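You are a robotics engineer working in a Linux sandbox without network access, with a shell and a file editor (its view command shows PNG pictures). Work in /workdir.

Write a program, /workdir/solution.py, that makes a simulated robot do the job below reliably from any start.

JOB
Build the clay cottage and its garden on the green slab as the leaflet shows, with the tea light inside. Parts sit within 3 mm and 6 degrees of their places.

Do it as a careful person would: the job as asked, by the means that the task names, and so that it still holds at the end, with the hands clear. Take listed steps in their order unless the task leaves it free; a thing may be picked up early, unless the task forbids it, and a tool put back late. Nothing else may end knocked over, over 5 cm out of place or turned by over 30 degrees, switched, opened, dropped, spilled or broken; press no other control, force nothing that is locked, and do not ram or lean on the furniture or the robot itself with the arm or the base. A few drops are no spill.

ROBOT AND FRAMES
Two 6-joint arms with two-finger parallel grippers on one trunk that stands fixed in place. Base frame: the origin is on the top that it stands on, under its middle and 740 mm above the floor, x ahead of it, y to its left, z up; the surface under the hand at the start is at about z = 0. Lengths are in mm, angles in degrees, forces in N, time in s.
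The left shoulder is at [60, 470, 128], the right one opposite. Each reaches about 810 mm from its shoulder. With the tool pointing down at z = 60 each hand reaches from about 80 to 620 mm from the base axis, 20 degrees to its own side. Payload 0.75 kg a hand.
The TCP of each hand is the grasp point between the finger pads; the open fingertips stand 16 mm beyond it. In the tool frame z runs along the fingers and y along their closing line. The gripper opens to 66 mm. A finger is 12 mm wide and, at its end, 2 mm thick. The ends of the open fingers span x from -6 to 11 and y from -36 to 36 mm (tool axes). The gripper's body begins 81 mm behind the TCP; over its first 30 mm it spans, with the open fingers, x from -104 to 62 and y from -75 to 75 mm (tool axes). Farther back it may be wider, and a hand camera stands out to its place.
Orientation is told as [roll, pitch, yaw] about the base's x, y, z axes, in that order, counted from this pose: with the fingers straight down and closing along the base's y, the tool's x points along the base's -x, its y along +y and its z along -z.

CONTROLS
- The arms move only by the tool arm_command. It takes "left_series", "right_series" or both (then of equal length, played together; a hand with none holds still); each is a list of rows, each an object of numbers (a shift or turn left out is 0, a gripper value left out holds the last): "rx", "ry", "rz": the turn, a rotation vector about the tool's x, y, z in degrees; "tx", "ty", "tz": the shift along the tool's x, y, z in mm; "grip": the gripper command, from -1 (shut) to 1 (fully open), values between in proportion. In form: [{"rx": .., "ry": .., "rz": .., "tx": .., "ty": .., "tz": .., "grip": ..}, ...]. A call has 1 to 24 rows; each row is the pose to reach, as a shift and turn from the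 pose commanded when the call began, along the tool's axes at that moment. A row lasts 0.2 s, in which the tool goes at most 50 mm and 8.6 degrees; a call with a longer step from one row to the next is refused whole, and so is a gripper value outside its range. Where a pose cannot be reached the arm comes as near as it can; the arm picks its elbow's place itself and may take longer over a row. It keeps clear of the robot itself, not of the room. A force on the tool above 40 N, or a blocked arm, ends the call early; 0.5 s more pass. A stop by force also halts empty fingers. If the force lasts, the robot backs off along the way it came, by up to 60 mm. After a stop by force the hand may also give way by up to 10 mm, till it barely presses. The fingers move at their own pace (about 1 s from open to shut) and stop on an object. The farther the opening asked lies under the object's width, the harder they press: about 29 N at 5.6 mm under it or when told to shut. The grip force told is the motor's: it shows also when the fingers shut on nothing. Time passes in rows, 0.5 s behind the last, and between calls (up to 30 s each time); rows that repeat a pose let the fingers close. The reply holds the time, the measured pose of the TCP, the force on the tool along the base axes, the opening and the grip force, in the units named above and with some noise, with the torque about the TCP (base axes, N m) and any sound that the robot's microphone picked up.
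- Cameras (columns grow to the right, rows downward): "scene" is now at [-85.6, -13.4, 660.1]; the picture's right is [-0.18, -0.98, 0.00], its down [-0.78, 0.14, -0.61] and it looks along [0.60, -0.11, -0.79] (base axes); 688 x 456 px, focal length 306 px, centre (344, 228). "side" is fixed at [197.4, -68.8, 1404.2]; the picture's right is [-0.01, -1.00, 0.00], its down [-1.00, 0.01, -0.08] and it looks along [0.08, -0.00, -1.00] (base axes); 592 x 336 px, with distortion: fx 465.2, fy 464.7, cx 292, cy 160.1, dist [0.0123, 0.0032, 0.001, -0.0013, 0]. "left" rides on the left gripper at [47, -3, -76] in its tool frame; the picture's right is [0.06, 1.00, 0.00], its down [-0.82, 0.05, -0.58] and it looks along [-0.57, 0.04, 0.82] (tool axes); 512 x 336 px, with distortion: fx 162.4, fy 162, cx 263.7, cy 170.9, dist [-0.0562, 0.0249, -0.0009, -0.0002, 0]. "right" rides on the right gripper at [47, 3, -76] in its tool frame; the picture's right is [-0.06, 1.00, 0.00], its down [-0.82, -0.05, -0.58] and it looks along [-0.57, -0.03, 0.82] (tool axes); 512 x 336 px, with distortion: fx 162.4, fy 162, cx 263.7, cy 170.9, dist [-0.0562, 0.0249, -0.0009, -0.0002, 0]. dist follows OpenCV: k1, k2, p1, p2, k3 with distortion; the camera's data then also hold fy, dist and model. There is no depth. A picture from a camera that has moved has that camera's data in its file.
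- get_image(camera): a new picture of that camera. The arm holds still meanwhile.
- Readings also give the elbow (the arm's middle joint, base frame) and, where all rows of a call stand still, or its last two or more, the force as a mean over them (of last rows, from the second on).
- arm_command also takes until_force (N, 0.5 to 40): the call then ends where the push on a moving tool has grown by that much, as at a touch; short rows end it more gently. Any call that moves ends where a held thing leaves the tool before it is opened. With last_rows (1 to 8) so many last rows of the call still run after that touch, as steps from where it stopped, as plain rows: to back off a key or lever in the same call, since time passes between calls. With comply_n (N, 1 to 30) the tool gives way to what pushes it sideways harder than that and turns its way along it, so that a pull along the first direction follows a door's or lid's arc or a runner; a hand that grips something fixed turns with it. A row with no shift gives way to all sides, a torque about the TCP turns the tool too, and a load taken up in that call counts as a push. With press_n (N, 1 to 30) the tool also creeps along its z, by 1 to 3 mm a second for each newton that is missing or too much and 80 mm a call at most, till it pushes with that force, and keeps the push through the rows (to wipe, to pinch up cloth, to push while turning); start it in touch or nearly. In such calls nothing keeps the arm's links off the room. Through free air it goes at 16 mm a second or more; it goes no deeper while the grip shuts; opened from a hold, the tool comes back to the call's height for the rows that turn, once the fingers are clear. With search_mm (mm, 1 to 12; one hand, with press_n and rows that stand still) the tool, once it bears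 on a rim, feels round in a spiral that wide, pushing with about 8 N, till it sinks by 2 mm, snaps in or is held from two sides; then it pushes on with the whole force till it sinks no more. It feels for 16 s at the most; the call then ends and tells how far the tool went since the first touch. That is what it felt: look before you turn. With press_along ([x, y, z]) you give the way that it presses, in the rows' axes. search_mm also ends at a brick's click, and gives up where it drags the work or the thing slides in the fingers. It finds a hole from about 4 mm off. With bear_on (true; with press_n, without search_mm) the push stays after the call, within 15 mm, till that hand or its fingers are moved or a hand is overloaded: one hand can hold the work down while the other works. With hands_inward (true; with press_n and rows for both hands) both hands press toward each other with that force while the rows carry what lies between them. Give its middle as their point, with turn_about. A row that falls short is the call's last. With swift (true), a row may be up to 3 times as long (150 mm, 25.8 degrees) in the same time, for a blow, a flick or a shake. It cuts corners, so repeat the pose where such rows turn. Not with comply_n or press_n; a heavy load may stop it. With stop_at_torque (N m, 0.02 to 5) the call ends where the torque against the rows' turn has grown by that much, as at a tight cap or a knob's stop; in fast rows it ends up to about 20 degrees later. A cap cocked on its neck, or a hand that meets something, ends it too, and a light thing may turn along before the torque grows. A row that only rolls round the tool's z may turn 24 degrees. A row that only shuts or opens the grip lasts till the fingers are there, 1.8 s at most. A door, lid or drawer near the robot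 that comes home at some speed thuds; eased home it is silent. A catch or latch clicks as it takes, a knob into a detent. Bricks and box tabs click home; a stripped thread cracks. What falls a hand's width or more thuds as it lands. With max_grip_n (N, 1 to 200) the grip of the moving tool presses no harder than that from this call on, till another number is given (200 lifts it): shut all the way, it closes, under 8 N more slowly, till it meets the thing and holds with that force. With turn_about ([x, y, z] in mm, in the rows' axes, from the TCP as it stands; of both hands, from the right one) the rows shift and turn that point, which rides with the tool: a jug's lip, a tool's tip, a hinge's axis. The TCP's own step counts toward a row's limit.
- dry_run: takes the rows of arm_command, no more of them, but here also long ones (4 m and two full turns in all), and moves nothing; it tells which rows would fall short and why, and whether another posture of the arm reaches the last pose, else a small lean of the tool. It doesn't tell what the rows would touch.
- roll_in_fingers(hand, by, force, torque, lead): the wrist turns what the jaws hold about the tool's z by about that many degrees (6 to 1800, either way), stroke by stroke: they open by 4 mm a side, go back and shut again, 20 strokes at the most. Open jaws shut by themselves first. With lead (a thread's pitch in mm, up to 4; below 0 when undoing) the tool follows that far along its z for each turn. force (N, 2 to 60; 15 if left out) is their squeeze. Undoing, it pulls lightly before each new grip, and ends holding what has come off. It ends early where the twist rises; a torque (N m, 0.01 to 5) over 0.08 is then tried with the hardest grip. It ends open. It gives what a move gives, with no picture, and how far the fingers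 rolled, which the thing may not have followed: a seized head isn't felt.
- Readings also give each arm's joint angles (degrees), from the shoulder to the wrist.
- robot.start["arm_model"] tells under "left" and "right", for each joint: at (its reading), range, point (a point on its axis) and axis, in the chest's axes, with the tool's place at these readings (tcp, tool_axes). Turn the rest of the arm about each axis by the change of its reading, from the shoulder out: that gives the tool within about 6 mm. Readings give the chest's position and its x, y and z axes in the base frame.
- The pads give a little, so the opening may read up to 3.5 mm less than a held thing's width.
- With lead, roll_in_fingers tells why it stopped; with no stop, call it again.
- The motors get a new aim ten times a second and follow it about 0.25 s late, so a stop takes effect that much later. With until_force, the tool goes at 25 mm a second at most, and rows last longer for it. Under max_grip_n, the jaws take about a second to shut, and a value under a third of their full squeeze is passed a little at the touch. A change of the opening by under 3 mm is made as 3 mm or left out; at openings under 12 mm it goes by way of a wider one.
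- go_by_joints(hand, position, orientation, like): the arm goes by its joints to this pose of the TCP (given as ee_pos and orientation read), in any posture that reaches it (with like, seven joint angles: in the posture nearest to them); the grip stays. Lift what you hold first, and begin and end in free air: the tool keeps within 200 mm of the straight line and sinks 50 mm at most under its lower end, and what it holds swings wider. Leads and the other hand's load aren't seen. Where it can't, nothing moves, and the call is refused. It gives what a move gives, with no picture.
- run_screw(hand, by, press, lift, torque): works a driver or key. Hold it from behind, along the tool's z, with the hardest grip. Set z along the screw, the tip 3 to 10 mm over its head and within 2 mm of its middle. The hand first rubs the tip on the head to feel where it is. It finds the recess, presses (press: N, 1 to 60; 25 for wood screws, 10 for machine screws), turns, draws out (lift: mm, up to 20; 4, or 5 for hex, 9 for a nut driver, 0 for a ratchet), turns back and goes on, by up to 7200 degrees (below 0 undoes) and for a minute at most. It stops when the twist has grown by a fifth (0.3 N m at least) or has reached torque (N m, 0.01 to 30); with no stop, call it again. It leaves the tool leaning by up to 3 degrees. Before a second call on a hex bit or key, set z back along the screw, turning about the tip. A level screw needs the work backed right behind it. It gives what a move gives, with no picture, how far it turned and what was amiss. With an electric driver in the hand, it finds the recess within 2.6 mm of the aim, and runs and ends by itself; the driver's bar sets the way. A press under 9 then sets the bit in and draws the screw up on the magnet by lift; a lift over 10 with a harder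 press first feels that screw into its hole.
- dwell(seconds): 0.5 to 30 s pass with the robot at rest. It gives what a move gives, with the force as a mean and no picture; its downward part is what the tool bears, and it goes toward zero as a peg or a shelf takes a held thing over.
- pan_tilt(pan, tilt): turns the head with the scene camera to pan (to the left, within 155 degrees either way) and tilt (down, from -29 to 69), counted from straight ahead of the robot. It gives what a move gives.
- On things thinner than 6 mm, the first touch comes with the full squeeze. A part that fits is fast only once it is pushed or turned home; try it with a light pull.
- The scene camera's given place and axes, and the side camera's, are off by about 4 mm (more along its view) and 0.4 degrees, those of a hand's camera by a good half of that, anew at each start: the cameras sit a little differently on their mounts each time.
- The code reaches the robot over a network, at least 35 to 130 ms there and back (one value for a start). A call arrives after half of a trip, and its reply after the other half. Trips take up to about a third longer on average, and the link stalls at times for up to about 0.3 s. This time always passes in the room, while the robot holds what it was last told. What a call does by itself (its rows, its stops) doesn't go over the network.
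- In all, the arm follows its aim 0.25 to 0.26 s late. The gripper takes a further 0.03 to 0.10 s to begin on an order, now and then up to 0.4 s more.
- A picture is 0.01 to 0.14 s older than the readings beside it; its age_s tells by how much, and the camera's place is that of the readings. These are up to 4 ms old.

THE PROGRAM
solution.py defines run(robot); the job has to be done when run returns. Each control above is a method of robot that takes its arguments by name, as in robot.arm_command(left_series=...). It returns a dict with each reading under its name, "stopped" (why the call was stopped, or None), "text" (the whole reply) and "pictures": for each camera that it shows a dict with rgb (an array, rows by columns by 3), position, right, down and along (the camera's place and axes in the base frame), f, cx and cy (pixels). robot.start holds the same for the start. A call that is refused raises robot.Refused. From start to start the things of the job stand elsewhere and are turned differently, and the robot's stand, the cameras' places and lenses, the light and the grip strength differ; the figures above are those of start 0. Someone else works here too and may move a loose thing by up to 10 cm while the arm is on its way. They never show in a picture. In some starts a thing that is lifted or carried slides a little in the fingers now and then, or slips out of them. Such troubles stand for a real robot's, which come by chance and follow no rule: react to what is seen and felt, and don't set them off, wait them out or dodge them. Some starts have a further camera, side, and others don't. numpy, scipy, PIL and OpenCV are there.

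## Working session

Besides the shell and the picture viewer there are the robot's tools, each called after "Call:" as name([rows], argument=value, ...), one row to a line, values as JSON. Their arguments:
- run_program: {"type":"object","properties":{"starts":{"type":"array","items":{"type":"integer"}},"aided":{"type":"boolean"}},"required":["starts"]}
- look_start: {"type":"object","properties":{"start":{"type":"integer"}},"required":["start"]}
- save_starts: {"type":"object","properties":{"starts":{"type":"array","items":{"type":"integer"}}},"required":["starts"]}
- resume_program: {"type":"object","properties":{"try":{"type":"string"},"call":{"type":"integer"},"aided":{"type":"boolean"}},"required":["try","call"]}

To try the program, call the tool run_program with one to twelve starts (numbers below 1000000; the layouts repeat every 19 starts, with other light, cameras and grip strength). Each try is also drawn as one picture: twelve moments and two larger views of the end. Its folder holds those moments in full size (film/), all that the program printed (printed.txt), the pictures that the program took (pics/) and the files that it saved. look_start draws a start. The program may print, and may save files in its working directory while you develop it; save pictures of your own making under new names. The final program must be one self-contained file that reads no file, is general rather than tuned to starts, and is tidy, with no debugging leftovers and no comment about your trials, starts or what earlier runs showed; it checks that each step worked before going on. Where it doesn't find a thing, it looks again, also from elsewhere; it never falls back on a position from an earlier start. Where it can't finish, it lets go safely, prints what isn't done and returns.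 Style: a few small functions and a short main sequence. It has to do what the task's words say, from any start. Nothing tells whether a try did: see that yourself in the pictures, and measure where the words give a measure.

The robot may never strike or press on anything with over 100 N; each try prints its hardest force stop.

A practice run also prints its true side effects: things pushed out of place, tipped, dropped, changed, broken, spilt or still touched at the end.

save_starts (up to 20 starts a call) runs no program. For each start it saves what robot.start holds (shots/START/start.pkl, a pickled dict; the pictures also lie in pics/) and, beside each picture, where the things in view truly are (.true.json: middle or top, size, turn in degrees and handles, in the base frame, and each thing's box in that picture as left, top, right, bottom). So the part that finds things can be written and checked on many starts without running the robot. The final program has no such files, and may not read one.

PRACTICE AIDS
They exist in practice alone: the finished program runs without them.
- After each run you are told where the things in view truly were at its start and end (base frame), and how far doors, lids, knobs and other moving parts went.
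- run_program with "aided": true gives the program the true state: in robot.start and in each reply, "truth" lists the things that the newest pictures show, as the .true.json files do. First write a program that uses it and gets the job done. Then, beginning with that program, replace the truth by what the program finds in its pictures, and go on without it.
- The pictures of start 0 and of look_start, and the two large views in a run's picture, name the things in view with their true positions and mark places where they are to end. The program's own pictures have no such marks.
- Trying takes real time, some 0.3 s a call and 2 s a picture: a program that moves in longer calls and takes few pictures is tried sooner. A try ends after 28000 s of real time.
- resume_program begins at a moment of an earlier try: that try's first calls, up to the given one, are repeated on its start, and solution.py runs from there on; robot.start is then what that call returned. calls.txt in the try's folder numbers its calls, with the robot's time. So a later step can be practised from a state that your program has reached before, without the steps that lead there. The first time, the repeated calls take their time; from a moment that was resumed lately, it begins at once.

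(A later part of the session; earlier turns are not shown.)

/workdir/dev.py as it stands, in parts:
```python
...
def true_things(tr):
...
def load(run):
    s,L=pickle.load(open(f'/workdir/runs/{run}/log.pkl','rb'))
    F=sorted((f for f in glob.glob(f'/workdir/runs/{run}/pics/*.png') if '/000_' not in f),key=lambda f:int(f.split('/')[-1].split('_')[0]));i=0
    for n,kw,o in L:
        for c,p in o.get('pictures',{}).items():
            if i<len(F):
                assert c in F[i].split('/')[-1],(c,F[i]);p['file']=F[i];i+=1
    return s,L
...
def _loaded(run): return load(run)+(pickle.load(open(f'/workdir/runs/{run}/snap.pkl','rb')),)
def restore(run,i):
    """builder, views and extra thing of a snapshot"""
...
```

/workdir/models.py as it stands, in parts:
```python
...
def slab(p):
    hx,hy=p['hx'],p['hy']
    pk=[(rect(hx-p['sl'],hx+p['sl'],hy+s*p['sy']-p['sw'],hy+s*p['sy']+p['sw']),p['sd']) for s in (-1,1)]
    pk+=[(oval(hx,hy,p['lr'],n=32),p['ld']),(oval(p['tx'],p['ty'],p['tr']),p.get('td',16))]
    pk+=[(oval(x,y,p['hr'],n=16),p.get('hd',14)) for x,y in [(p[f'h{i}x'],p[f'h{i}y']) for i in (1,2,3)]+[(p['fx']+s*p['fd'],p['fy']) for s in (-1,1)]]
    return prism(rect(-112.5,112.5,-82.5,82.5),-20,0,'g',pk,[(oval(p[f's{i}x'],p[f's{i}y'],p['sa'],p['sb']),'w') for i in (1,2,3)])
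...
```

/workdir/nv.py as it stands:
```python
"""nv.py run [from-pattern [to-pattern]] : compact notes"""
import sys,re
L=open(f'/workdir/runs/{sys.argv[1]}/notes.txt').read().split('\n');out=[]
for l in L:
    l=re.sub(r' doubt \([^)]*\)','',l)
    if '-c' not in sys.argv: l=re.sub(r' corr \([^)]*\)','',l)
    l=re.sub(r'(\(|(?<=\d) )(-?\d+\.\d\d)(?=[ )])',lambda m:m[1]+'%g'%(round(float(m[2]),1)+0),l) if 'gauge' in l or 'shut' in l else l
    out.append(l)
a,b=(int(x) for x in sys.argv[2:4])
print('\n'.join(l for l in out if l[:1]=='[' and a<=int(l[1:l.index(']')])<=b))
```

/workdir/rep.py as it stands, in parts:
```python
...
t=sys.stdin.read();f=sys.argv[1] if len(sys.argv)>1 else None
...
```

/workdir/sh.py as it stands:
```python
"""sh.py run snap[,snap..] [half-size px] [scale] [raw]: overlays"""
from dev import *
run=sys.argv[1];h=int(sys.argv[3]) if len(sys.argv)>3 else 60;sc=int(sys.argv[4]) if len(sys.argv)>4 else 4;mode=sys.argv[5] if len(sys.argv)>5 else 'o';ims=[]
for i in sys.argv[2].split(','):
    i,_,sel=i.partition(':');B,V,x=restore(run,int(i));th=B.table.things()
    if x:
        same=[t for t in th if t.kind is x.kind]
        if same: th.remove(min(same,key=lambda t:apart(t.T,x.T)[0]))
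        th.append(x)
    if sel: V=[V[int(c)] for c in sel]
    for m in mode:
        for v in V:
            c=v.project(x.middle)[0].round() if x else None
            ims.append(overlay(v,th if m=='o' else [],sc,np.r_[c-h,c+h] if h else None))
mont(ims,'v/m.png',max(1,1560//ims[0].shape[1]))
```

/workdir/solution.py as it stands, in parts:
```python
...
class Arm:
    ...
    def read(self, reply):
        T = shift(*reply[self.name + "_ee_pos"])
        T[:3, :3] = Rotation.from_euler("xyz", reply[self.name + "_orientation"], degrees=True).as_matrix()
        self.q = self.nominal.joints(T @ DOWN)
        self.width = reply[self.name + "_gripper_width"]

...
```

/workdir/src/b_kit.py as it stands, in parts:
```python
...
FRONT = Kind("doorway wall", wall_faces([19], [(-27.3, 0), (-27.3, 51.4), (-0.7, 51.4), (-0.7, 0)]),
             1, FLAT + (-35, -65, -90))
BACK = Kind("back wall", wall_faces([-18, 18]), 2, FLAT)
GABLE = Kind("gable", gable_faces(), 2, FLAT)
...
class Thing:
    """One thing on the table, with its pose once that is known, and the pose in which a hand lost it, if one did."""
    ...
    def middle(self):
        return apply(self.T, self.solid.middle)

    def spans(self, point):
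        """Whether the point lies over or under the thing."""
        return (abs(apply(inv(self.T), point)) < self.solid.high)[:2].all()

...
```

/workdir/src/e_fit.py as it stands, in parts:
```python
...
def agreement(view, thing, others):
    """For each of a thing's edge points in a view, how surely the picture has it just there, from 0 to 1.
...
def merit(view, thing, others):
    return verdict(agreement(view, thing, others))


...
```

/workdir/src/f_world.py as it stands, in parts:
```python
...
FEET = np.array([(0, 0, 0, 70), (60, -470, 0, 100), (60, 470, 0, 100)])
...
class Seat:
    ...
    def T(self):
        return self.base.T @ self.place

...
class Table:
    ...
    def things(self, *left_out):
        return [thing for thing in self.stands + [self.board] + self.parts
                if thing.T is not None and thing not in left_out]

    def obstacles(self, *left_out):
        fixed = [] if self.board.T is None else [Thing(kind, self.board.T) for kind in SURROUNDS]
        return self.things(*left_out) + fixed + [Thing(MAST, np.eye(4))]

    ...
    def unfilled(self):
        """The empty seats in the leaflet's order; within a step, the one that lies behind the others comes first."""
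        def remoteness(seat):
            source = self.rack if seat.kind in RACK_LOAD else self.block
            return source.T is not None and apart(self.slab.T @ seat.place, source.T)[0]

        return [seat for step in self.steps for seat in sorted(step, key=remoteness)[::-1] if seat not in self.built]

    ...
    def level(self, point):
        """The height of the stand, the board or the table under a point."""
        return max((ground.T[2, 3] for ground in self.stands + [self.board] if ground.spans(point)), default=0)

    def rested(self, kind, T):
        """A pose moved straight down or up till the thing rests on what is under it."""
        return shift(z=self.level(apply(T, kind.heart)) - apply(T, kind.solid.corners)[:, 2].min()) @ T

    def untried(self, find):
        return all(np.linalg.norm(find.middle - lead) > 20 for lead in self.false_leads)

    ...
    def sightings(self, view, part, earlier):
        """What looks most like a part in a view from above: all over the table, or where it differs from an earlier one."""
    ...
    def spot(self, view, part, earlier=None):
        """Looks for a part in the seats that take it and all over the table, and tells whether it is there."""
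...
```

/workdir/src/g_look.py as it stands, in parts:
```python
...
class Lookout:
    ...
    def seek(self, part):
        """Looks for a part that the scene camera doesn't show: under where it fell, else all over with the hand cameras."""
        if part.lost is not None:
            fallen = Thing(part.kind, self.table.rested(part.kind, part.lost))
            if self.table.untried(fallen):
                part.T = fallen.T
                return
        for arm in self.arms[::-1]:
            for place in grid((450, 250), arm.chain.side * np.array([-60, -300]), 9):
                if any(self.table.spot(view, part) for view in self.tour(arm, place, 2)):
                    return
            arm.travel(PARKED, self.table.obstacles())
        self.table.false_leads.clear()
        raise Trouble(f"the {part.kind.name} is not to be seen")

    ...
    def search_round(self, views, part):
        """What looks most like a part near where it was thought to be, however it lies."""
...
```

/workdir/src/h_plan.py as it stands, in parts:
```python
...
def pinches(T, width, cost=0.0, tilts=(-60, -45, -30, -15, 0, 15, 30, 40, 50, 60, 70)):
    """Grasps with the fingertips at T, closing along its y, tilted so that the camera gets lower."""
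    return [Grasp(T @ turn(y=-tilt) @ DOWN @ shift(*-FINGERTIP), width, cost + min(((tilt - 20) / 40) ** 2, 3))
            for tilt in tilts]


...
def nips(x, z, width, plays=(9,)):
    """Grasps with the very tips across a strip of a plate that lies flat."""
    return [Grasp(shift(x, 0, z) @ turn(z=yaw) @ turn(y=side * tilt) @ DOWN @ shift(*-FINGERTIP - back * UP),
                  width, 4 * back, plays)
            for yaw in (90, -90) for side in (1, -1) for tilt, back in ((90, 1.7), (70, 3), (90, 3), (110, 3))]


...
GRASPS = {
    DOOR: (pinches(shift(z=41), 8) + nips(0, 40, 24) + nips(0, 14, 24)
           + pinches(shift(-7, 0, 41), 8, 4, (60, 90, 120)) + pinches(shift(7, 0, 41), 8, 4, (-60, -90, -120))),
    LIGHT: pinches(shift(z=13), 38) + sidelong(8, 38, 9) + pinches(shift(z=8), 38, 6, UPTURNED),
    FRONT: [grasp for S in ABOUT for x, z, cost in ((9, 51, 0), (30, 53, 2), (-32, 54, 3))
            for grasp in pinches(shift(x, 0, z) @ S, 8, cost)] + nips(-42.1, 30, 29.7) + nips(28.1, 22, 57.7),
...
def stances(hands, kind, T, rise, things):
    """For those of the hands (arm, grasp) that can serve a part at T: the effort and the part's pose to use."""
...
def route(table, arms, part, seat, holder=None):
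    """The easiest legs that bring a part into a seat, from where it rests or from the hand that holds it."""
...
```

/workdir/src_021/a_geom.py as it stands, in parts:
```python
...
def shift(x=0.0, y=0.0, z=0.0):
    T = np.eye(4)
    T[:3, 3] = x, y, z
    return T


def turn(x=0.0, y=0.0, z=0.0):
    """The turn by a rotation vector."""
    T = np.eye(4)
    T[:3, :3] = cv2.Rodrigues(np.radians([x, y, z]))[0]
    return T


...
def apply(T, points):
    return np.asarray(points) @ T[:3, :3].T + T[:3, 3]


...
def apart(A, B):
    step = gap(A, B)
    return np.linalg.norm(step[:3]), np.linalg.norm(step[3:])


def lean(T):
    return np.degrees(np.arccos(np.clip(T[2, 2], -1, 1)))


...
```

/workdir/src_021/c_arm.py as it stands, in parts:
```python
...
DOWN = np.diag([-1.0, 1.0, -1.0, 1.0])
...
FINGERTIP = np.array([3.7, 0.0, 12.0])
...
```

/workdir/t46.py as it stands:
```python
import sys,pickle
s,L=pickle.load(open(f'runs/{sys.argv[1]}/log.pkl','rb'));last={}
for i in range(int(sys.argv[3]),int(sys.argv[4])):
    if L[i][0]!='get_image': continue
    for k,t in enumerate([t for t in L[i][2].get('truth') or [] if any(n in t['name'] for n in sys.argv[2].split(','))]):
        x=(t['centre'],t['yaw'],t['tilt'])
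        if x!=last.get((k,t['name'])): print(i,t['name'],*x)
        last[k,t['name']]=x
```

```bash
cd /workdir && python nv.py 023_start155 160 200 | cut -c1-200; python t46.py 023_start155 wall 90 240 | grep -v gable | head -20;  python nv.py 023_start152 94 135 | grep -v "refresh\|FILL\|TROUBLE" | cut -c1-200;  python t46.py 023_start152 back 90 120; python sh.py 023_start152 6,7 0 1 r
```

```text
[163] recheck (0.16 -0.23 -0.29 -0.1 -0.31 -0.07) 0.85 #18
[165] at grasp (-0.73 0.12 0.49 0 -0.13 0.24)
[166] shut 7.60 (-0.7 0.1 -0.5 -0.1 0 0.2)
[168] #### DROP back wall
[171] TROUBLE the back wall is not in the left hand
[177] refresh sl85 ra80 bl91 do78 ga67 ga63 do72 ro77 tr65 fe56 cr85 te81 ch66 to70 to57 to51
[177] spot back wall (321.3 1.6 60) 0.00 0.62 (12 -42.7 14.7 11.3 5.4 38.6 -13.3) #19
[177] ==== FILL back wall
[187] locate back wall (328.3 1.1 56.6) 1.98 0.44 from (321.3 1.6 60) #20
[187] route left 30 (0 0 47) seat
[192] recheck (-0.13 0.59 -0.06 -0.27 0.42 0.26) 0.67 #21
[195] at grasp (0.53 -0.14 0.17 -0.01 0.23 -0.02)
[196] shut 7.60 (-0.7 -0.8 -1.1 0.2 0 -0.2)
101 cottage back wall [476.0, 230.0, 46.0] -90.0 0
101 cottage doorway wall [420.0, 227.0, 58.0] -95.0 0
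121 cottage doorway wall [333.0, 11.0, 113.0] -14.0 0
125 cottage doorway wall [333.0, 10.0, 114.0] -14.0 0
127 cottage doorway wall [333.0, 10.0, 103.0] -15.0 0
130 cottage doorway wall [333.0, 10.0, 92.0] -14.0 0
133 cottage doorway wall [333.0, 9.0, 64.0] -14.0 0
136 cottage doorway wall [333.0, 10.0, 55.0] -14.0 0
139 cottage doorway wall [334.0, 9.0, 49.0] -14.0 0
176 cottage back wall [481.0, 224.0, 58.0] -95.0 0
199 cottage doorway wall [350.0, 72.0, 69.0] -15.0 1
203 cottage doorway wall [351.0, 70.0, 69.0] -15.0 1
205 cottage doorway wall [349.0, 71.0, 62.0] -14.0 1
208 cottage doorway wall [349.0, 72.0, 55.0] -14.0 0
211 cottage doorway wall [350.0, 72.0, 49.0] -14.0 0
215 cottage doorway wall [350.0, 71.0, 49.0] -14.0 0
[94] #### DROP back wall
[103] spot back wall (491 223.9 54.7) 35.00 0.59 (-8.8 -48.5 26.5 27.9) #6
[109] locate back wall (514.6 223.3 14.7) 32.59 0.29 from (491 223.9 54.7) #7
[113] spot back wall (491.4 195.2 54.7) 35.00 0.59 (-8.6 -48.6 26 28.6) #8
[119] locate back wall (492.9 217.9 51.1) 39.58 0.26 from (491.4 195.2 54.7) #9
[122] spot back wall None None None (-9.6 -48.5 27.6 29.1) #10
[132] locate back wall (445.9 221.2 97) 92.10 0.34 from (472.9 232.1 60.4) #11
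[135] spot back wall None None None (-8.6 -48.5 24.6 28.7) #12
102 cottage back wall [522.0, 218.0, 24.0] -93.0 126
```

View /workdir/v/m.png

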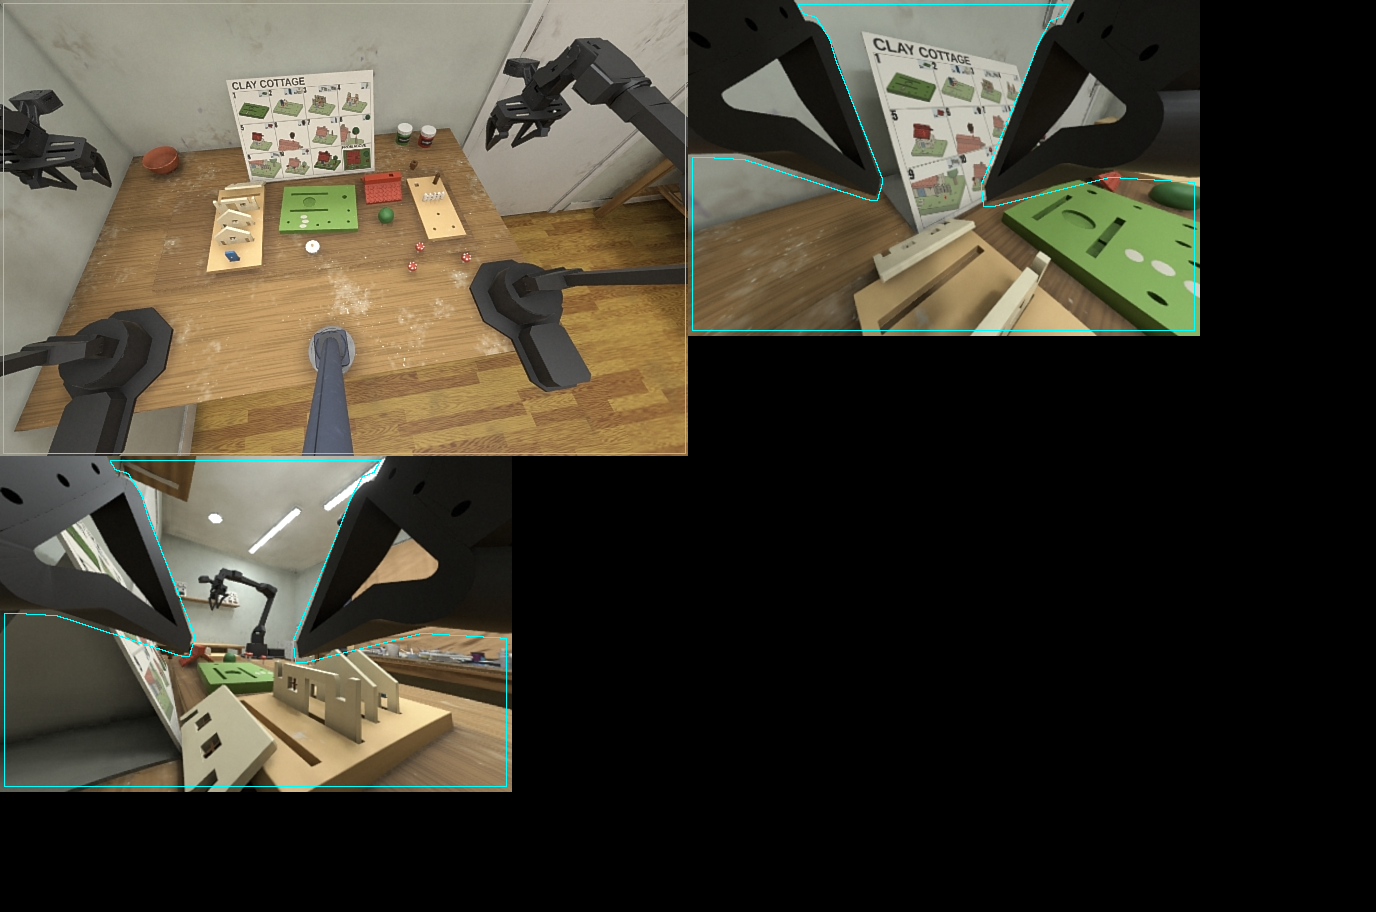

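```bash
cd /workdir && python rep.py <<'EOF'
<<<< src/b_kit.py
FLAT = (0, 35, 65, 90)
====
FLAT = (0, 35, 65, 90, 122)
>>>>
<<<< src/b_kit.py
             1, FLAT + (-35, -65, -90))
====
             1, FLAT + (-35, -65, -90, -122))
>>>>
<<<< src/e_fit.py
def surest(things):
====
def usurps(views, thing, others):
    """Whether a thing that seems to be seen would hide more of what shows of the others than speaks for itself."""
    def evidence(screens):
        return sum((agreement(view, other, others + screens) - 0.4).sum() for view in views for other in near)

    near = [other for other in others if np.linalg.norm(other.middle - thing.middle) < other.kind.radius + 60]
    return evidence([]) - evidence([thing]) > thing.evidence


def surest(things):
>>>>
<<<< src/f_world.py
    def possible(self, find):
...
                and (cdist([find.middle], FEET[:, :3]) > FEET[:, 3]).all())
====
    def possible(self, views, part, finds):
        """Those finds of a part that have their middle outside the stands and the robot, and are not some other thing."""
        return [find for find in finds if find.middle[2] > self.level(find.middle) - 2
                and (cdist([find.middle], FEET[:, :3]) > FEET[:, 3]).all() and not usurps(views, find, self.things(part))]
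>>>>
<<<< src/f_world.py
            finds += filter(self.possible, self.sightings(view, part, earlier))
====
            finds += self.possible([view], part, self.sightings(view, part, earlier))
>>>>
<<<< src/g_look.py
        return surest(filter(table.possible, finds))
====
        return surest(table.possible(views, part, finds))
>>>>
<<<< src/g_look.py
        if best.merit < 0.39 or best.evidence < 3 or not self.table.possible(best):
====
        if best.merit < 0.39 or best.evidence < 3 or not self.table.possible(views, part, [best]):
>>>>
EOF
cat > t63.py <<'EOF'
# usurps on all logged locates: true and false ones
from dev import *
from dev import _loaded
for run in sys.argv[1:]:
    s,L,S=_loaded(run);out=[];worst=-9
    for i,sn in enumerate(S):
        if sn['tag']!='locate': continue
        B,V,x=restore(run,i);W=B.table;p=min([t for t in W.parts if t.kind is x.kind and t.T is not None],key=lambda t:apart(t.T,x.T)[0]);o=W.things(p)
        M=[agreement(v,x,o) for v in V];x.evidence=sum((m-.4).sum() for m in M);x.merit=min(sorted(map(verdict,M))[-2:])
        if x.merit<.39 or x.evidence<3: continue
        near=[t for t in o if np.linalg.norm(t.middle-x.middle)<t.kind.radius+60]
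        ev=lambda sc:sum((agreement(v,t,o+sc)-.4).sum() for v in V for t in near);d=ev([])-ev([x])
        err=min([np.linalg.norm(t.middle-x.middle) for v in V for t in true_things(v.truth) if t.kind is x.kind],default=999)
        if err>14 or d>.35*x.evidence: out.append('%s#%d err%.0f m%.2f ev%.0f hid%.0f;'%(x.kind.name,i,err,x.merit,x.evidence,d))
    print(run,*out)
EOF
time ./par.sh t63.py $(ls runs | grep "^02[23]") 021_start129 021_start120; for r in 156 157 160 164; do grep -h "DROP\|\] spot\|\] locate" runs/023_start$r/notes.txt | awk -F'[][]' '$2>90' | grep -A3 DROP | grep -B1 "locate.* 0\.[123][0-9] from" | cut -c1-90 | head -4; done
```

```text
022_start136
022_start135
022_start137
022_start139
022_start142
022_start144
022_start146
022_start149
022_start150
022_start151
023_start153
023_start152
023_start156
023_start155 back wall#20 err270 m0.44 ev79 hid248;
023_start160
023_start157 back wall#25 err154 m0.45 ev25 hid0;
023_start161
023_start164
021_start129
021_start120
[173] spot gable (267.4 186.6 31) 90.00 0.46 (2.7 2 7.6 3.4 11.7 -4.2) #17
[180] locate doorway wall (517.7 148.2 56.3) 38.21 0.19 from (511.5 160.7 54.7) #18
[107] spot back wall (439.6 181.6 54.7) 35.00 0.59 (-10.7 -47.7 22.6 28.1 -3) #6
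[114] locate back wall (442.7 175.4 42.4) 57.70 0.28 from (439.6 181.6 54.7) #7
--
[344] spot doorway wall (466.6 101.9 36.7) 35.00 0.56 (-38.6 -53.8 0.5 17.6 -4.9 -1.8) #32
[266] spot gable (499.9 150.8 64.1) 35.00 0.53 (-20.7 -11.7 3.7 10.3 8.7 15.9 0.7) #32
[272] locate gable (522 128.4 42) 38.58 0.29 from (499.9 150.8 64.1) #33
[193] spot doorway wall (498.7 106.2 54.7) 35.00 0.45 (-41.5 -35 8.2 1.2 -21.1 -20.6 -9.7)
[200] locate doorway wall (504.9 107.9 60.6) 40.27 0.22 from (498.7 106.2 54.7) #20
real	0m35.291s
user	1m2.041s
sys	0m5.247s
```

```bash
cd /workdir && python rep.py <<'EOF'
<<<< src/g_look.py
            if all(part is not arm.held for arm in self.arms):
...
                    table.spot(view, part, part.lost is not None and self.first_overview)
====
            if part.T is None:
                missing = not table.let_fall(part)
            else:
                missing = not table.slab.spans(part.middle) and merit(view, part, table.things()) < 0.38
            if missing and all(part is not arm.held for arm in self.arms):
                table.spot(view, part, part.lost is not None and self.first_overview)
>>>>
<<<< src/g_look.py
        """Looks for a part that the scene camera doesn't show: under where it fell, else all over with the hand cameras."""
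...
                return
====
        """Looks all over with the hand cameras for a part that the scene camera doesn't show."""
>>>>
<<<< src/f_world.py
    def possible(self, views, part, finds):
====
    def let_fall(self, part):
        """Takes a part that a hand has lost to lie right below, unless it has been sought there in vain."""
        if part.lost is not None and self.untried(fallen := Thing(part.kind, self.rested(part.kind, part.lost))):
            part.T = fallen.T
        return part.T is not None

    def possible(self, views, part, finds):
>>>>
EOF
sed -n '/def refresh/,/def observe/p' src/g_look.py | grep -v "#dev"; cat > t64.py <<'EOF'
from dev import *
nm=lambda l:l.arm.name[0]+'%d'%round(lean(l.grasp.T@DOWN)*np.sign(-l.grasp.T[2,0]))+'@%s'%apply(l.grasp.T,FINGERTIP).round()
run,*I=sys.argv[1].split(',')
for i in I:
    B,V,x=restore(run,int(i));W=B.table;p=min([t for t in W.parts if t.kind is x.kind and t.T is not None],key=lambda t:apart(t.T,x.T)[0])
    b=B.lookout.search_round(V,p);print(run,i,p.middle,b and (b.middle,round(lean(b.T)),round(b.merit,2)))
    if b and b.merit>.45:
        p.T=b.T;pickle.dump(b.T,open('pose_%s.pkl'%run,'wb'))
        try: print([nm(l) for l in route(W,B.arms,p,[s for s in W.unfilled() if s.kind is p.kind][0])])
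        except Trouble as e: print(e)
EOF
time ./par.sh t64.py 023_start152,7,11 023_start157,7,9,11; python t46.py 023_start157 back 90 300
```

```text
    def refresh(self):
        """Looks from above for the things that are no longer where they were; those on the slab show too little."""
        table, view = self.table, self.overview()
        for stand in table.stands:
            if merit(view, stand, table.things()) < 0.45:
                table.find_stand(view, stand, stand.kind)
        for part in table.loose():
            if part.T is None:
                missing = not table.let_fall(part)
            else:
                missing = not table.slab.spans(part.middle) and merit(view, part, table.things()) < 0.38
            if missing and all(part is not arm.held for arm in self.arms):
                table.spot(view, part, part.lost is not None and self.first_overview)

    def seek(self, part):
        """Looks all over with the hand cameras for a part that the scene camera doesn't show."""
        for arm in self.arms[::-1]:
            for place in grid((450, 250), arm.chain.side * np.array([-60, -300]), 9):
                if any(self.table.spot(view, part) for view in self.tour(arm, place, 2)):
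                    return
            arm.travel(PARKED, self.table.obstacles())
        self.table.false_leads.clear()
        raise Trouble(f"the {part.kind.name} is not to be seen")

    def observe(self, arm, part, earlier, keep_off=None):
023_start157 7 [439.61 181.59  54.69] (array([438.23, 177.89,  46.91]), 129, np.float64(0.3))
023_start157 9 [ 207.13 -383.16   58.  ] None
023_start157 11 [ 344.52 -358.     54.69] (array([ 345.34, -352.71,   59.33]), 4, np.float64(0.27))
023_start152 7 [490.99 223.86  54.69] (array([522.96, 220.  ,  23.37]), 125, np.float64(0.52))
no grasp brings the back wall to its place
023_start152 11 [472.93 232.09  60.44] (array([522.28, 222.61,  24.14]), 126, np.float64(0.66))
no grasp brings the back wall to its place
93 cottage back wall [426.0, 180.0, 46.0] -90.0 0
106 cottage back wall [472.0, 173.0, 24.0] -92.0 126
real	2m42.877s
user	3m23.989s
sys	0m0.332s
```

```bash
cd /workdir && python rep.py <<'EOF'
<<<< src/h_plan.py
ABOUT = [np.eye(4), turn(z=180)]
UPTURNED = range(120, 241, 20)
====
def by_the_foot(*poses):
    """Grasps on the lower edge of a plate that leans head down."""
    return [grasp for T in poses for grasp in pinches(shift(z=9) @ T, 8, 4, UPTURNED)]


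ABOUT = [np.eye(4), turn(z=180)]
UPTURNED = range(120, 241, 20)
>>>>
<<<< src/h_plan.py
    FRONT: [grasp for S in ABOUT for x, z, cost in ((9, 51, 0), (30, 53, 2), (-32, 54, 3))
...
            for grasp in pinches(shift(x, 0, z), 8, cost)] + nips(41.3, 20, 9.3, (5,)),
====
    FRONT: ([grasp for S in ABOUT for x, z, cost in ((9, 51, 0), (30, 53, 2), (-32, 54, 3))
             for grasp in pinches(shift(x, 0, z) @ S, 8, cost)]
            + nips(-42.1, 30, 29.7) + nips(28.1, 22, 57.7) + by_the_foot(*(shift(15) @ S for S in ABOUT))),
    BACK: ([grasp for x, z, cost in ((0, 47, 0), (29, 52, 2), (-29, 52, 2)) for grasp in pinches(shift(x, 0, z), 8, cost)]
           + nips(52.3, 51, 9.3, (5,)) + by_the_foot(shift(), shift(-35), shift(35))),
    GABLE: ([grasp for x, z, cost in ((0, 66, 0), (22, 57, 2), (-22, 57, 2)) for grasp in pinches(shift(x, 0, z), 8, cost)]
            + nips(41.3, 20, 9.3, (5,)) + by_the_foot(shift())),
>>>>
EOF
cat > t65.py <<'EOF'
from dev import *
nm=lambda a,g:a.name[0]+'%d'%round(lean(g.T@DOWN)*np.sign(-g.T[2,0]))+'@%s'%apply(g.T,FINGERTIP).round()
B,V,x=restore('023_start152',11);W=B.table;p=W.parts[0];p.T=pickle.load(open('pose_023_start152.pkl','rb'))
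for G in (shift(),shift(0,-50),shift(-50,0)):
    for t in W.things(): t.T=G@t.T
    print([(nm(*h),round(c,1)) for h,(c,T) in stances(list(itertools.product(B.arms,GRASPS[BACK])),BACK,p.T,30,W.obstacles(p)).items()]);t0=time.time()
    try: print('  ',[nm(l.arm,l.grasp) for l in route(W,B.arms,p,[s for s in W.unfilled() if s.kind is p.kind][0])],time.time()-t0)
    except Trouble as e: print(e)
EOF
time python t65.py | sed 's/np.float64//g'
```

```text
[]
no grasp brings the back wall to its place
[]
no grasp brings the back wall to its place
[('l-110@[52.  3. 50.]', (4.8))]
   ['l-110@[52.  3. 50.]', 'r15@[ 0.  0. 47.]'] 1.651904821395874
real	3m27.114s
user	3m27.194s
sys	0m0.076s
```

```bash
cd /workdir && wc -l src/*.py && cat mk.sh && grep -n "by_the_foot" -n src/*.py && cat src/h_plan.py
```

```text
  217 src/a_geom.py
  132 src/b_kit.py
  288 src/c_arm.py
  155 src/d_view.py
  222 src/e_fit.py
  191 src/f_world.py
  260 src/g_look.py
  159 src/h_plan.py
  282 src/i_work.py
 1906 total
#!/bin/bash
cd /workdir; cat src/*.py harness.py > solution.py; python -m py_compile solution.py && date
src/h_plan.py:37:def by_the_foot(*poses):
src/h_plan.py:50:            + nips(-42.1, 30, 29.7) + nips(28.1, 22, 57.7) + by_the_foot(*(shift(15) @ S for S in ABOUT))),
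src/h_plan.py:52:           + nips(52.3, 51, 9.3, (5,)) + by_the_foot(shift(), shift(-35), shift(35))),
src/h_plan.py:54:            + nips(41.3, 20, 9.3, (5,)) + by_the_foot(shift())),


# ---------------------------------------------------------------- planning grasps

BACK_OFF = shift(z=-38)
HEADROOM = 16


class Grasp:
    """The tool's pose in a part's frame, the part's width between the fingers, how much the grasp is to be
    avoided, and the openings with which the fingers may come and go, from wide to narrow."""

    def __init__(self, T, width, cost=0.0, plays=(22, 15, 9)):
        self.T, self.width, self.cost = T, width, cost
        self.openings = np.minimum(width + np.array(plays), 66)


def pinches(T, width, cost=0.0, tilts=(-60, -45, -30, -15, 0, 15, 30, 40, 50, 60, 70)):
    """Grasps with the fingertips at T, closing along its y, tilted so that the camera gets lower."""
    return [Grasp(T @ turn(y=-tilt) @ DOWN @ shift(*-FINGERTIP), width, cost + min(((tilt - 20) / 40) ** 2, 3))
            for tilt in tilts]


def sidelong(z, width, cost):
    """Grasps, deep and shallow, across a part that lies on its side."""
    return [Grasp(shift(z=z) @ turn(y=side * tilt) @ DOWN @ shift(*-FINGERTIP - back * UP), width, cost + back / 2)
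            for side in (1, -1) for tilt, back in ((80, 0), (100, 0), (65, 3), (90, 3), (115, 3))]


def nips(x, z, width, plays=(9,)):
    """Grasps with the very tips across a strip of a plate that lies flat."""
    return [Grasp(shift(x, 0, z) @ turn(z=yaw) @ turn(y=side * tilt) @ DOWN @ shift(*-FINGERTIP - back * UP),
                  width, 4 * back, plays)
            for yaw in (90, -90) for side in (1, -1) for tilt, back in ((90, 1.7), (70, 3), (90, 3), (110, 3))]


def by_the_foot(*poses):
    """Grasps on the lower edge of a plate that leans head down."""
    return [grasp for T in poses for grasp in pinches(shift(z=9) @ T, 8, 4, UPTURNED)]


ABOUT = [np.eye(4), turn(z=180)]
UPTURNED = range(120, 241, 20)
GRASPS = {
    DOOR: (pinches(shift(z=41), 8) + nips(0, 40, 24) + nips(0, 14, 24)
           + pinches(shift(-7, 0, 41), 8, 4, (60, 90, 120)) + pinches(shift(7, 0, 41), 8, 4, (-60, -90, -120))),
    LIGHT: pinches(shift(z=13), 38) + sidelong(8, 38, 9) + pinches(shift(z=8), 38, 6, UPTURNED),
    FRONT: ([grasp for S in ABOUT for x, z, cost in ((9, 51, 0), (30, 53, 2), (-32, 54, 3))
             for grasp in pinches(shift(x, 0, z) @ S, 8, cost)]
            + nips(-42.1, 30, 29.7) + nips(28.1, 22, 57.7) + by_the_foot(*(shift(15) @ S for S in ABOUT))),
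    BACK: ([grasp for x, z, cost in ((0, 47, 0), (29, 52, 2), (-29, 52, 2)) for grasp in pinches(shift(x, 0, z), 8, cost)]
           + nips(52.3, 51, 9.3, (5,)) + by_the_foot(shift(), shift(-35), shift(35))),
    GABLE: ([grasp for x, z, cost in ((0, 66, 0), (22, 57, 2), (-22, 57, 2)) for grasp in pinches(shift(x, 0, z), 8, cost)]
            + nips(41.3, 20, 9.3, (5,)) + by_the_foot(shift())),
    ROOF: [grasp for S in ABOUT for grasp in pinches(shift(z=53) @ S, 22, 0, range(-45, 50, 15))],
    CHIMNEY: pinches(shift(z=22.5), 20) + sidelong(22.5, 20, 5) + pinches(shift(z=6), 12, 4, UPTURNED),
    TRUNK: pinches(shift(z=37), 14) + sidelong(12, 14, 9) + pinches(shift(z=12), 14, 6, UPTURNED),
    CROWN: pinches(shift(z=19), 46),
    FENCE: [grasp for x in range(-28, 29, 14) for grasp in pinches(shift(x, 0, 30), 6, abs(x) / 14)
            + pinches(shift(x, 0, 35), 6, 4 + abs(x) / 14, (-7, 7, 15, 22))] + nips(28, 8, 8),
    TOADSTOOL: pinches(shift(z=26), 24) + sidelong(27, 24, 6) + pinches(shift(z=9), 8, 4, UPTURNED),
}
STEADY = (ROOF, CROWN, LIGHT)


def effort(arm, grasp, T, rise, things):
    """How hard it is for the arm to come to a part at T with this grasp and to raise it; infinite if it can't."""
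    tool, room = T @ grasp.T, 30
    poses = tool, arm.raised(tool, rise), tool @ BACK_OFF, tool @ shift(z=-18)
    postures = [arm.chain.reach(pose, RESERVE / 3) for pose in poses]
    if any(q is None for q in postures):
        return np.inf
    for q in postures:
        room = min(room, arm.bare_room(q, things, grasp.openings[-1]))
        if room < 0.8:
            return np.inf
    margins = np.minimum(np.array(postures) - LOWEST, HIGHEST - np.array(postures)).min(0)
    return 8 / room + np.where(margins < 0, 10 - 3 * margins, 4 / (abs(margins) + 4)).sum()


def stances(hands, kind, T, rise, things):
    """For those of the hands (arm, grasp) that can serve a part at T: the effort and the part's pose to use."""
    found = {}
    for hand in hands:
        efforts = [effort(*hand, T @ S, rise, things) for S in kind.turns]
        if min(efforts) < np.inf:
            found[hand] = min(efforts), T @ kind.turns[np.argmin(efforts)]
    return found


def meeting(kind, giver, taker, things):
    """A pose in the air in which one hand (arm, grasp) can pass a part to another: as each of them counts it."""
    (arm, grasp), (other, second) = giver, taker
    holding = hand_balls(grasp.T, grasp.width + 4)
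    gaps = [between(holding, hand_balls(S @ second.T, second.width + 4), 0.2) for S in kind.turns]
    if max(gaps) < 3:
        return None
    S = kind.turns[np.argmax(gaps)]
    backs = [-T[:3, 2] for T in (grasp.T, S @ second.T)]
    shoulders = arm.chain.stand[:3, 3] - other.chain.stand[:3, 3]
    facing = np.eye(4)
    facing[:3, :3] = Rotation.align_vectors([unit(shoulders), UP], [unit(backs[0] - backs[1]), unit(sum(backs) + 0.01)],
                                            (9, 1))[0].as_matrix()
    choices = []
    for place, a, b, c in itertools.product(grid((220, 320), (-90, 0, 90), (150, 240)), (0, -25, 25), (0, -40, 40), (0, -30, 30)):
        T = shift(*place) @ turn(z=c) @ turn(x=a) @ turn(y=b) @ facing @ shift(*-kind.solid.middle)
        if other.chain.reach(T @ S @ second.T) is not None:
            choices.append((effort(arm, grasp, T, 0, things) + effort(other, second, T @ S, 0, things) + place[2] / 200, T))
    cost, T = min(choices, key=lambda choice: choice[0], default=(np.inf, None))
    return (T, T @ S) if cost < np.inf else None


class Leg:
    """One hand's share in bringing a part to its seat: it takes the part in the pose start, carries it to the
    pose end, and there sets it into a seat or, with none, holds it out to the other hand."""

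    def __init__(self, hand, start, end, seat):
        (self.arm, self.grasp), self.start, self.end, self.seat = hand, start, end, seat


def route(table, arms, part, seat, holder=None):
    """The easiest legs that bring a part into a seat, from where it rests or from the hand that holds it."""
    kind, things = part.kind, table.obstacles(part)
    hands = list(itertools.product(arms, GRASPS[kind])) + [holder] * bool(holder)
    starts = {holder: (0, None)} if holder else stances(hands, kind, part.T, 14 + HEADROOM, things)
    rests = [rest for rest in table.free(table.rests, part) if rest is not seat]
    rests += table.clear_spots(part) if kind in STEADY else []
    serving = functools.cache(lambda place: stances(hands, kind, place.T, place.depth + HEADROOM, things))
    queue, order, done = [], itertools.count(), set()

    def offer(cost, hand, end, place, onward):
        cost += hand[1].cost
        heapq.heappush(queue, (cost + starts.get(hand, [14])[0], next(order), cost, hand, end, place, onward))

    for hand, (cost, end) in serving(seat).items():
        offer(cost, hand, end, seat, [])
    while queue:
        *_, cost, hand, end, place, onward = heapq.heappop(queue)
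        if hand in done:
            continue
        if place is None:
            taker = onward[0].arm, onward[0].grasp
            poses = meeting(kind, hand, taker, things)
            if poses is None:
                continue
            end, onward = poses[0], [Leg(taker, poses[1], onward[0].end, onward[0].seat)] + onward[1:]
        done.add(hand)
        if hand in starts:
            return [Leg(hand, starts[hand][1], end, place)] + onward
        for rest in rests:
            if hand in serving(rest):
                extra, start = serving(rest)[hand]
                extra += abs(rest.T[1, 3]) / 60
                for bringer, (more, pose) in serving(rest).items():
                    offer(cost + 6 + extra + more, bringer, pose, rest, [Leg(hand, start, end, place)] + onward)
        for giver in hands:
            if giver[0] is not hand[0]:
                offer(cost + 12, giver, None, None, [Leg(hand, None, end, place)] + onward)
    raise Trouble(f"no grasp brings the {kind.name} to its place")
```

```bash
cd /workdir && cp -r src src_023 && python - <<'E'
p='src/h_plan.py'
s=open(p).read()
s=s.replace('''def by_the_foot(*poses):
    """Grasps on the lower edge of a plate that leans head down."""
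    return [grasp for T in poses for grasp in pinches(shift(z=9) @ T, 8, 4, UPTURNED)]


''','')
s=s.replace(" + by_the_foot(*(shift(15) @ S for S in ABOUT))","").replace(" + by_the_foot(shift(), shift(-35), shift(35))","").replace(" + by_the_foot(shift())","")
open(p,'w').write(s)
E
grep -n by_the_foot src/*.py; cat src/*.py > /tmp/now.py; ls runs | tail -30; d=$(ls -d runs/022_start* | head -1); diff <(sed -n '1,1950p' $d/solution.py) /tmp/now.py | head -150
```

```text
020_start107
020_start108
021_start114
021_start115
021_start119
021_start120
021_start121
021_start122
021_start124
021_start126
021_start128
021_start129
022_start135
022_start136
022_start137
022_start139
022_start142
022_start144
022_start146
022_start149
022_start150
022_start151
023_start152
023_start153
023_start155
023_start156
023_start157
023_start160
023_start161
023_start164
292c292
< FLAT = (0, 35, 65, 90)
---
> FLAT = (0, 35, 65, 90, 122)
303c303
<              1, FLAT + (-35, -65, -90))
---
>              1, FLAT + (-35, -65, -90, -122))
979a980,988
> def usurps(views, thing, others):
>     """Whether a thing that seems to be seen would hide more of what shows of the others than speaks for itself."""
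>     def evidence(screens):
>         return sum((agreement(view, other, others + screens) - 0.4).sum() for view in views for other in near)
> 
>     near = [other for other in others if np.linalg.norm(other.middle - thing.middle) < other.kind.radius + 60]
>     return evidence([]) - evidence([thing]) > thing.evidence
> 
> 
1158,1161c1167,1176
<     def possible(self, find):
<         """Whether a thing that seems to be seen has its middle outside the stands and the robot."""
<         return (find.middle[2] > self.level(find.middle) - 2
<                 and (cdist([find.middle], FEET[:, :3]) > FEET[:, 3]).all())
---
>     def let_fall(self, part):
>         """Takes a part that a hand has lost to lie right below, unless it has been sought there in vain."""
>         if part.lost is not None and self.untried(fallen := Thing(part.kind, self.rested(part.kind, part.lost))):
>             part.T = fallen.T
>         return part.T is not None
> 
>     def possible(self, views, part, finds):
>         """Those finds of a part that have their middle outside the stands and the robot, and are not some other thing."""
>         return [find for find in finds if find.middle[2] > self.level(find.middle) - 2
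>                 and (cdist([find.middle], FEET[:, :3]) > FEET[:, 3]).all() and not usurps(views, find, self.things(part))]
1185c1200
<             finds += filter(self.possible, self.sightings(view, part, earlier))
---
>             finds += self.possible([view], part, self.sightings(view, part, earlier))
1302,1304c1317,1322
<             if all(part is not arm.held for arm in self.arms):
<                 if part.T is None or (merit(view, part, table.things()) < 0.38 and not table.slab.spans(part.middle)):
<                     table.spot(view, part, part.lost is not None and self.first_overview)
---
>             if part.T is None:
>                 missing = not table.let_fall(part)
>             else:
>                 missing = not table.slab.spans(part.middle) and merit(view, part, table.things()) < 0.38
>             if missing and all(part is not arm.held for arm in self.arms):
>                 table.spot(view, part, part.lost is not None and self.first_overview)
1308,1313c1326
<         """Looks for a part that the scene camera doesn't show: under where it fell, else all over with the hand cameras."""
<         if part.lost is not None:
<             fallen = Thing(part.kind, self.table.rested(part.kind, part.lost))
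<             if self.table.untried(fallen):
<                 part.T = fallen.T
<                 return
---
>         """Looks all over with the hand cameras for a part that the scene camera doesn't show."""
1354c1367
<         return surest(filter(table.possible, finds))
---
>         return surest(table.possible(views, part, finds))
1369c1382
<         if best.merit < 0.39 or best.evidence < 3 or not self.table.possible(best):
---
>         if best.merit < 0.39 or best.evidence < 3 or not self.table.possible(views, part, [best]):
1495,1500c1508,1514
<     FRONT: [grasp for S in ABOUT for x, z, cost in ((9, 51, 0), (30, 53, 2), (-32, 54, 3))
<             for grasp in pinches(shift(x, 0, z) @ S, 8, cost)] + nips(-42.1, 30, 29.7) + nips(28.1, 22, 57.7),
<     BACK: [grasp for x, z, cost in ((0, 47, 0), (29, 52, 2), (-29, 52, 2))
<            for grasp in pinches(shift(x, 0, z), 8, cost)] + nips(52.3, 51, 9.3, (5,)),
<     GABLE: [grasp for x, z, cost in ((0, 66, 0), (22, 57, 2), (-22, 57, 2))
<             for grasp in pinches(shift(x, 0, z), 8, cost)] + nips(41.3, 20, 9.3, (5,)),
---
>     FRONT: ([grasp for S in ABOUT for x, z, cost in ((9, 51, 0), (30, 53, 2), (-32, 54, 3))
>              for grasp in pinches(shift(x, 0, z) @ S, 8, cost)]
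>             + nips(-42.1, 30, 29.7) + nips(28.1, 22, 57.7)),
>     BACK: ([grasp for x, z, cost in ((0, 47, 0), (29, 52, 2), (-29, 52, 2)) for grasp in pinches(shift(x, 0, z), 8, cost)]
>            + nips(52.3, 51, 9.3, (5,))),
>     GABLE: ([grasp for x, z, cost in ((0, 66, 0), (22, 57, 2), (-22, 57, 2)) for grasp in pinches(shift(x, 0, z), 8, cost)]
>             + nips(41.3, 20, 9.3, (5,))),
1888,1926d1901
< 
< 
< # ---- development harness
< import pickle, time, traceback, builtins
< np.set_printoptions(precision=2, suppress=True, linewidth=200)
< _LOG = []
< _TXT = []
< def note(*a):
<     _TXT.append('[%d] ' % len(_LOG) + ' '.join('%.2f' % x if isinstance(x, float) else '(' + ' '.join('%g' % (round(float(y), 1 if abs(x).max() > 1 else 2) + 0) for y in x.ravel()) + ')' if isinstance(x, np.ndarray) else str(x) for x in a))
< _SNAP = []; _REAL = {}
< def snap(tag, views, extra=None):
<     _TXT[-1] += ' #%d' % len(_SNAP)
<     _SNAP.append(dict(tag=tag, at=len(_LOG), views=[(v.meta, v.T, v.balls, v.q) for v in views], things=[(t.kind.name, t.T) for t in _B.table.stands + [_B.table.board] + _B.table.parts],
<                       extra=extra and (extra.kind.name, extra.T), arms=[(a.chain.errors, a.q, a.width, a.held and _B.table.parts.index(a.held), a.hold) for a in _B.arms]))
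< class _Tap:
<     def __init__(s, r):
<         s.r = r; s.start = r.start; s.Refused = r.Refused
<     def __getattr__(s, n):
<         def f(**kw):
<             t0 = time.time()
<             try: o = getattr(s.r, n)(**kw); _REAL[n] = _REAL.get(n, 0) + np.array([1, time.time() - t0])
<             except s.Refused as e:
<                 _LOG.append((n, kw, {'refused': str(e)})); note('REFUSED', e); raise
<             d = {k: v for k, v in o.items() if k not in ('pictures', 'text')}
<             d['text'] = '\n'.join(l for l in o['text'].split('\n') if not l.startswith(('t:', 'left_', 'right_', 'chest', 'head', 'left joints allow', 'right joints allow')))
<             if n != 'get_image' and (d['text'] or o['stopped']): note('TEXT', o['stopped'], '|', d['text'])
<             d['pictures'] = {c: {k: v for k, v in p.items() if k != 'rgb'} for c, p in (o.get('pictures') or {}).items()}
<             _LOG.append((n, kw, d))
<             return o
<         return f
< _run = run
< def run(robot):
<     t = time.time(); c = time.process_time()
<     try: _run(_Tap(robot))
<     except Exception:
<         note(traceback.format_exc()); print(traceback.format_exc()[-400:])
<     finally:
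<         note('real', time.time() - t, 'cpu', time.process_time() - c, 'rss', __import__('resource').getrusage(0).ru_maxrss // 1024, *[x for kv in _REAL.items() for x in kv])
<         pickle.dump((robot.start, _LOG), open('log.pkl', 'wb')); open('notes.txt', 'w').write('\n'.join(_TXT) + '\n'); pickle.dump(_SNAP, open('snap.pkl', 'wb'))
```

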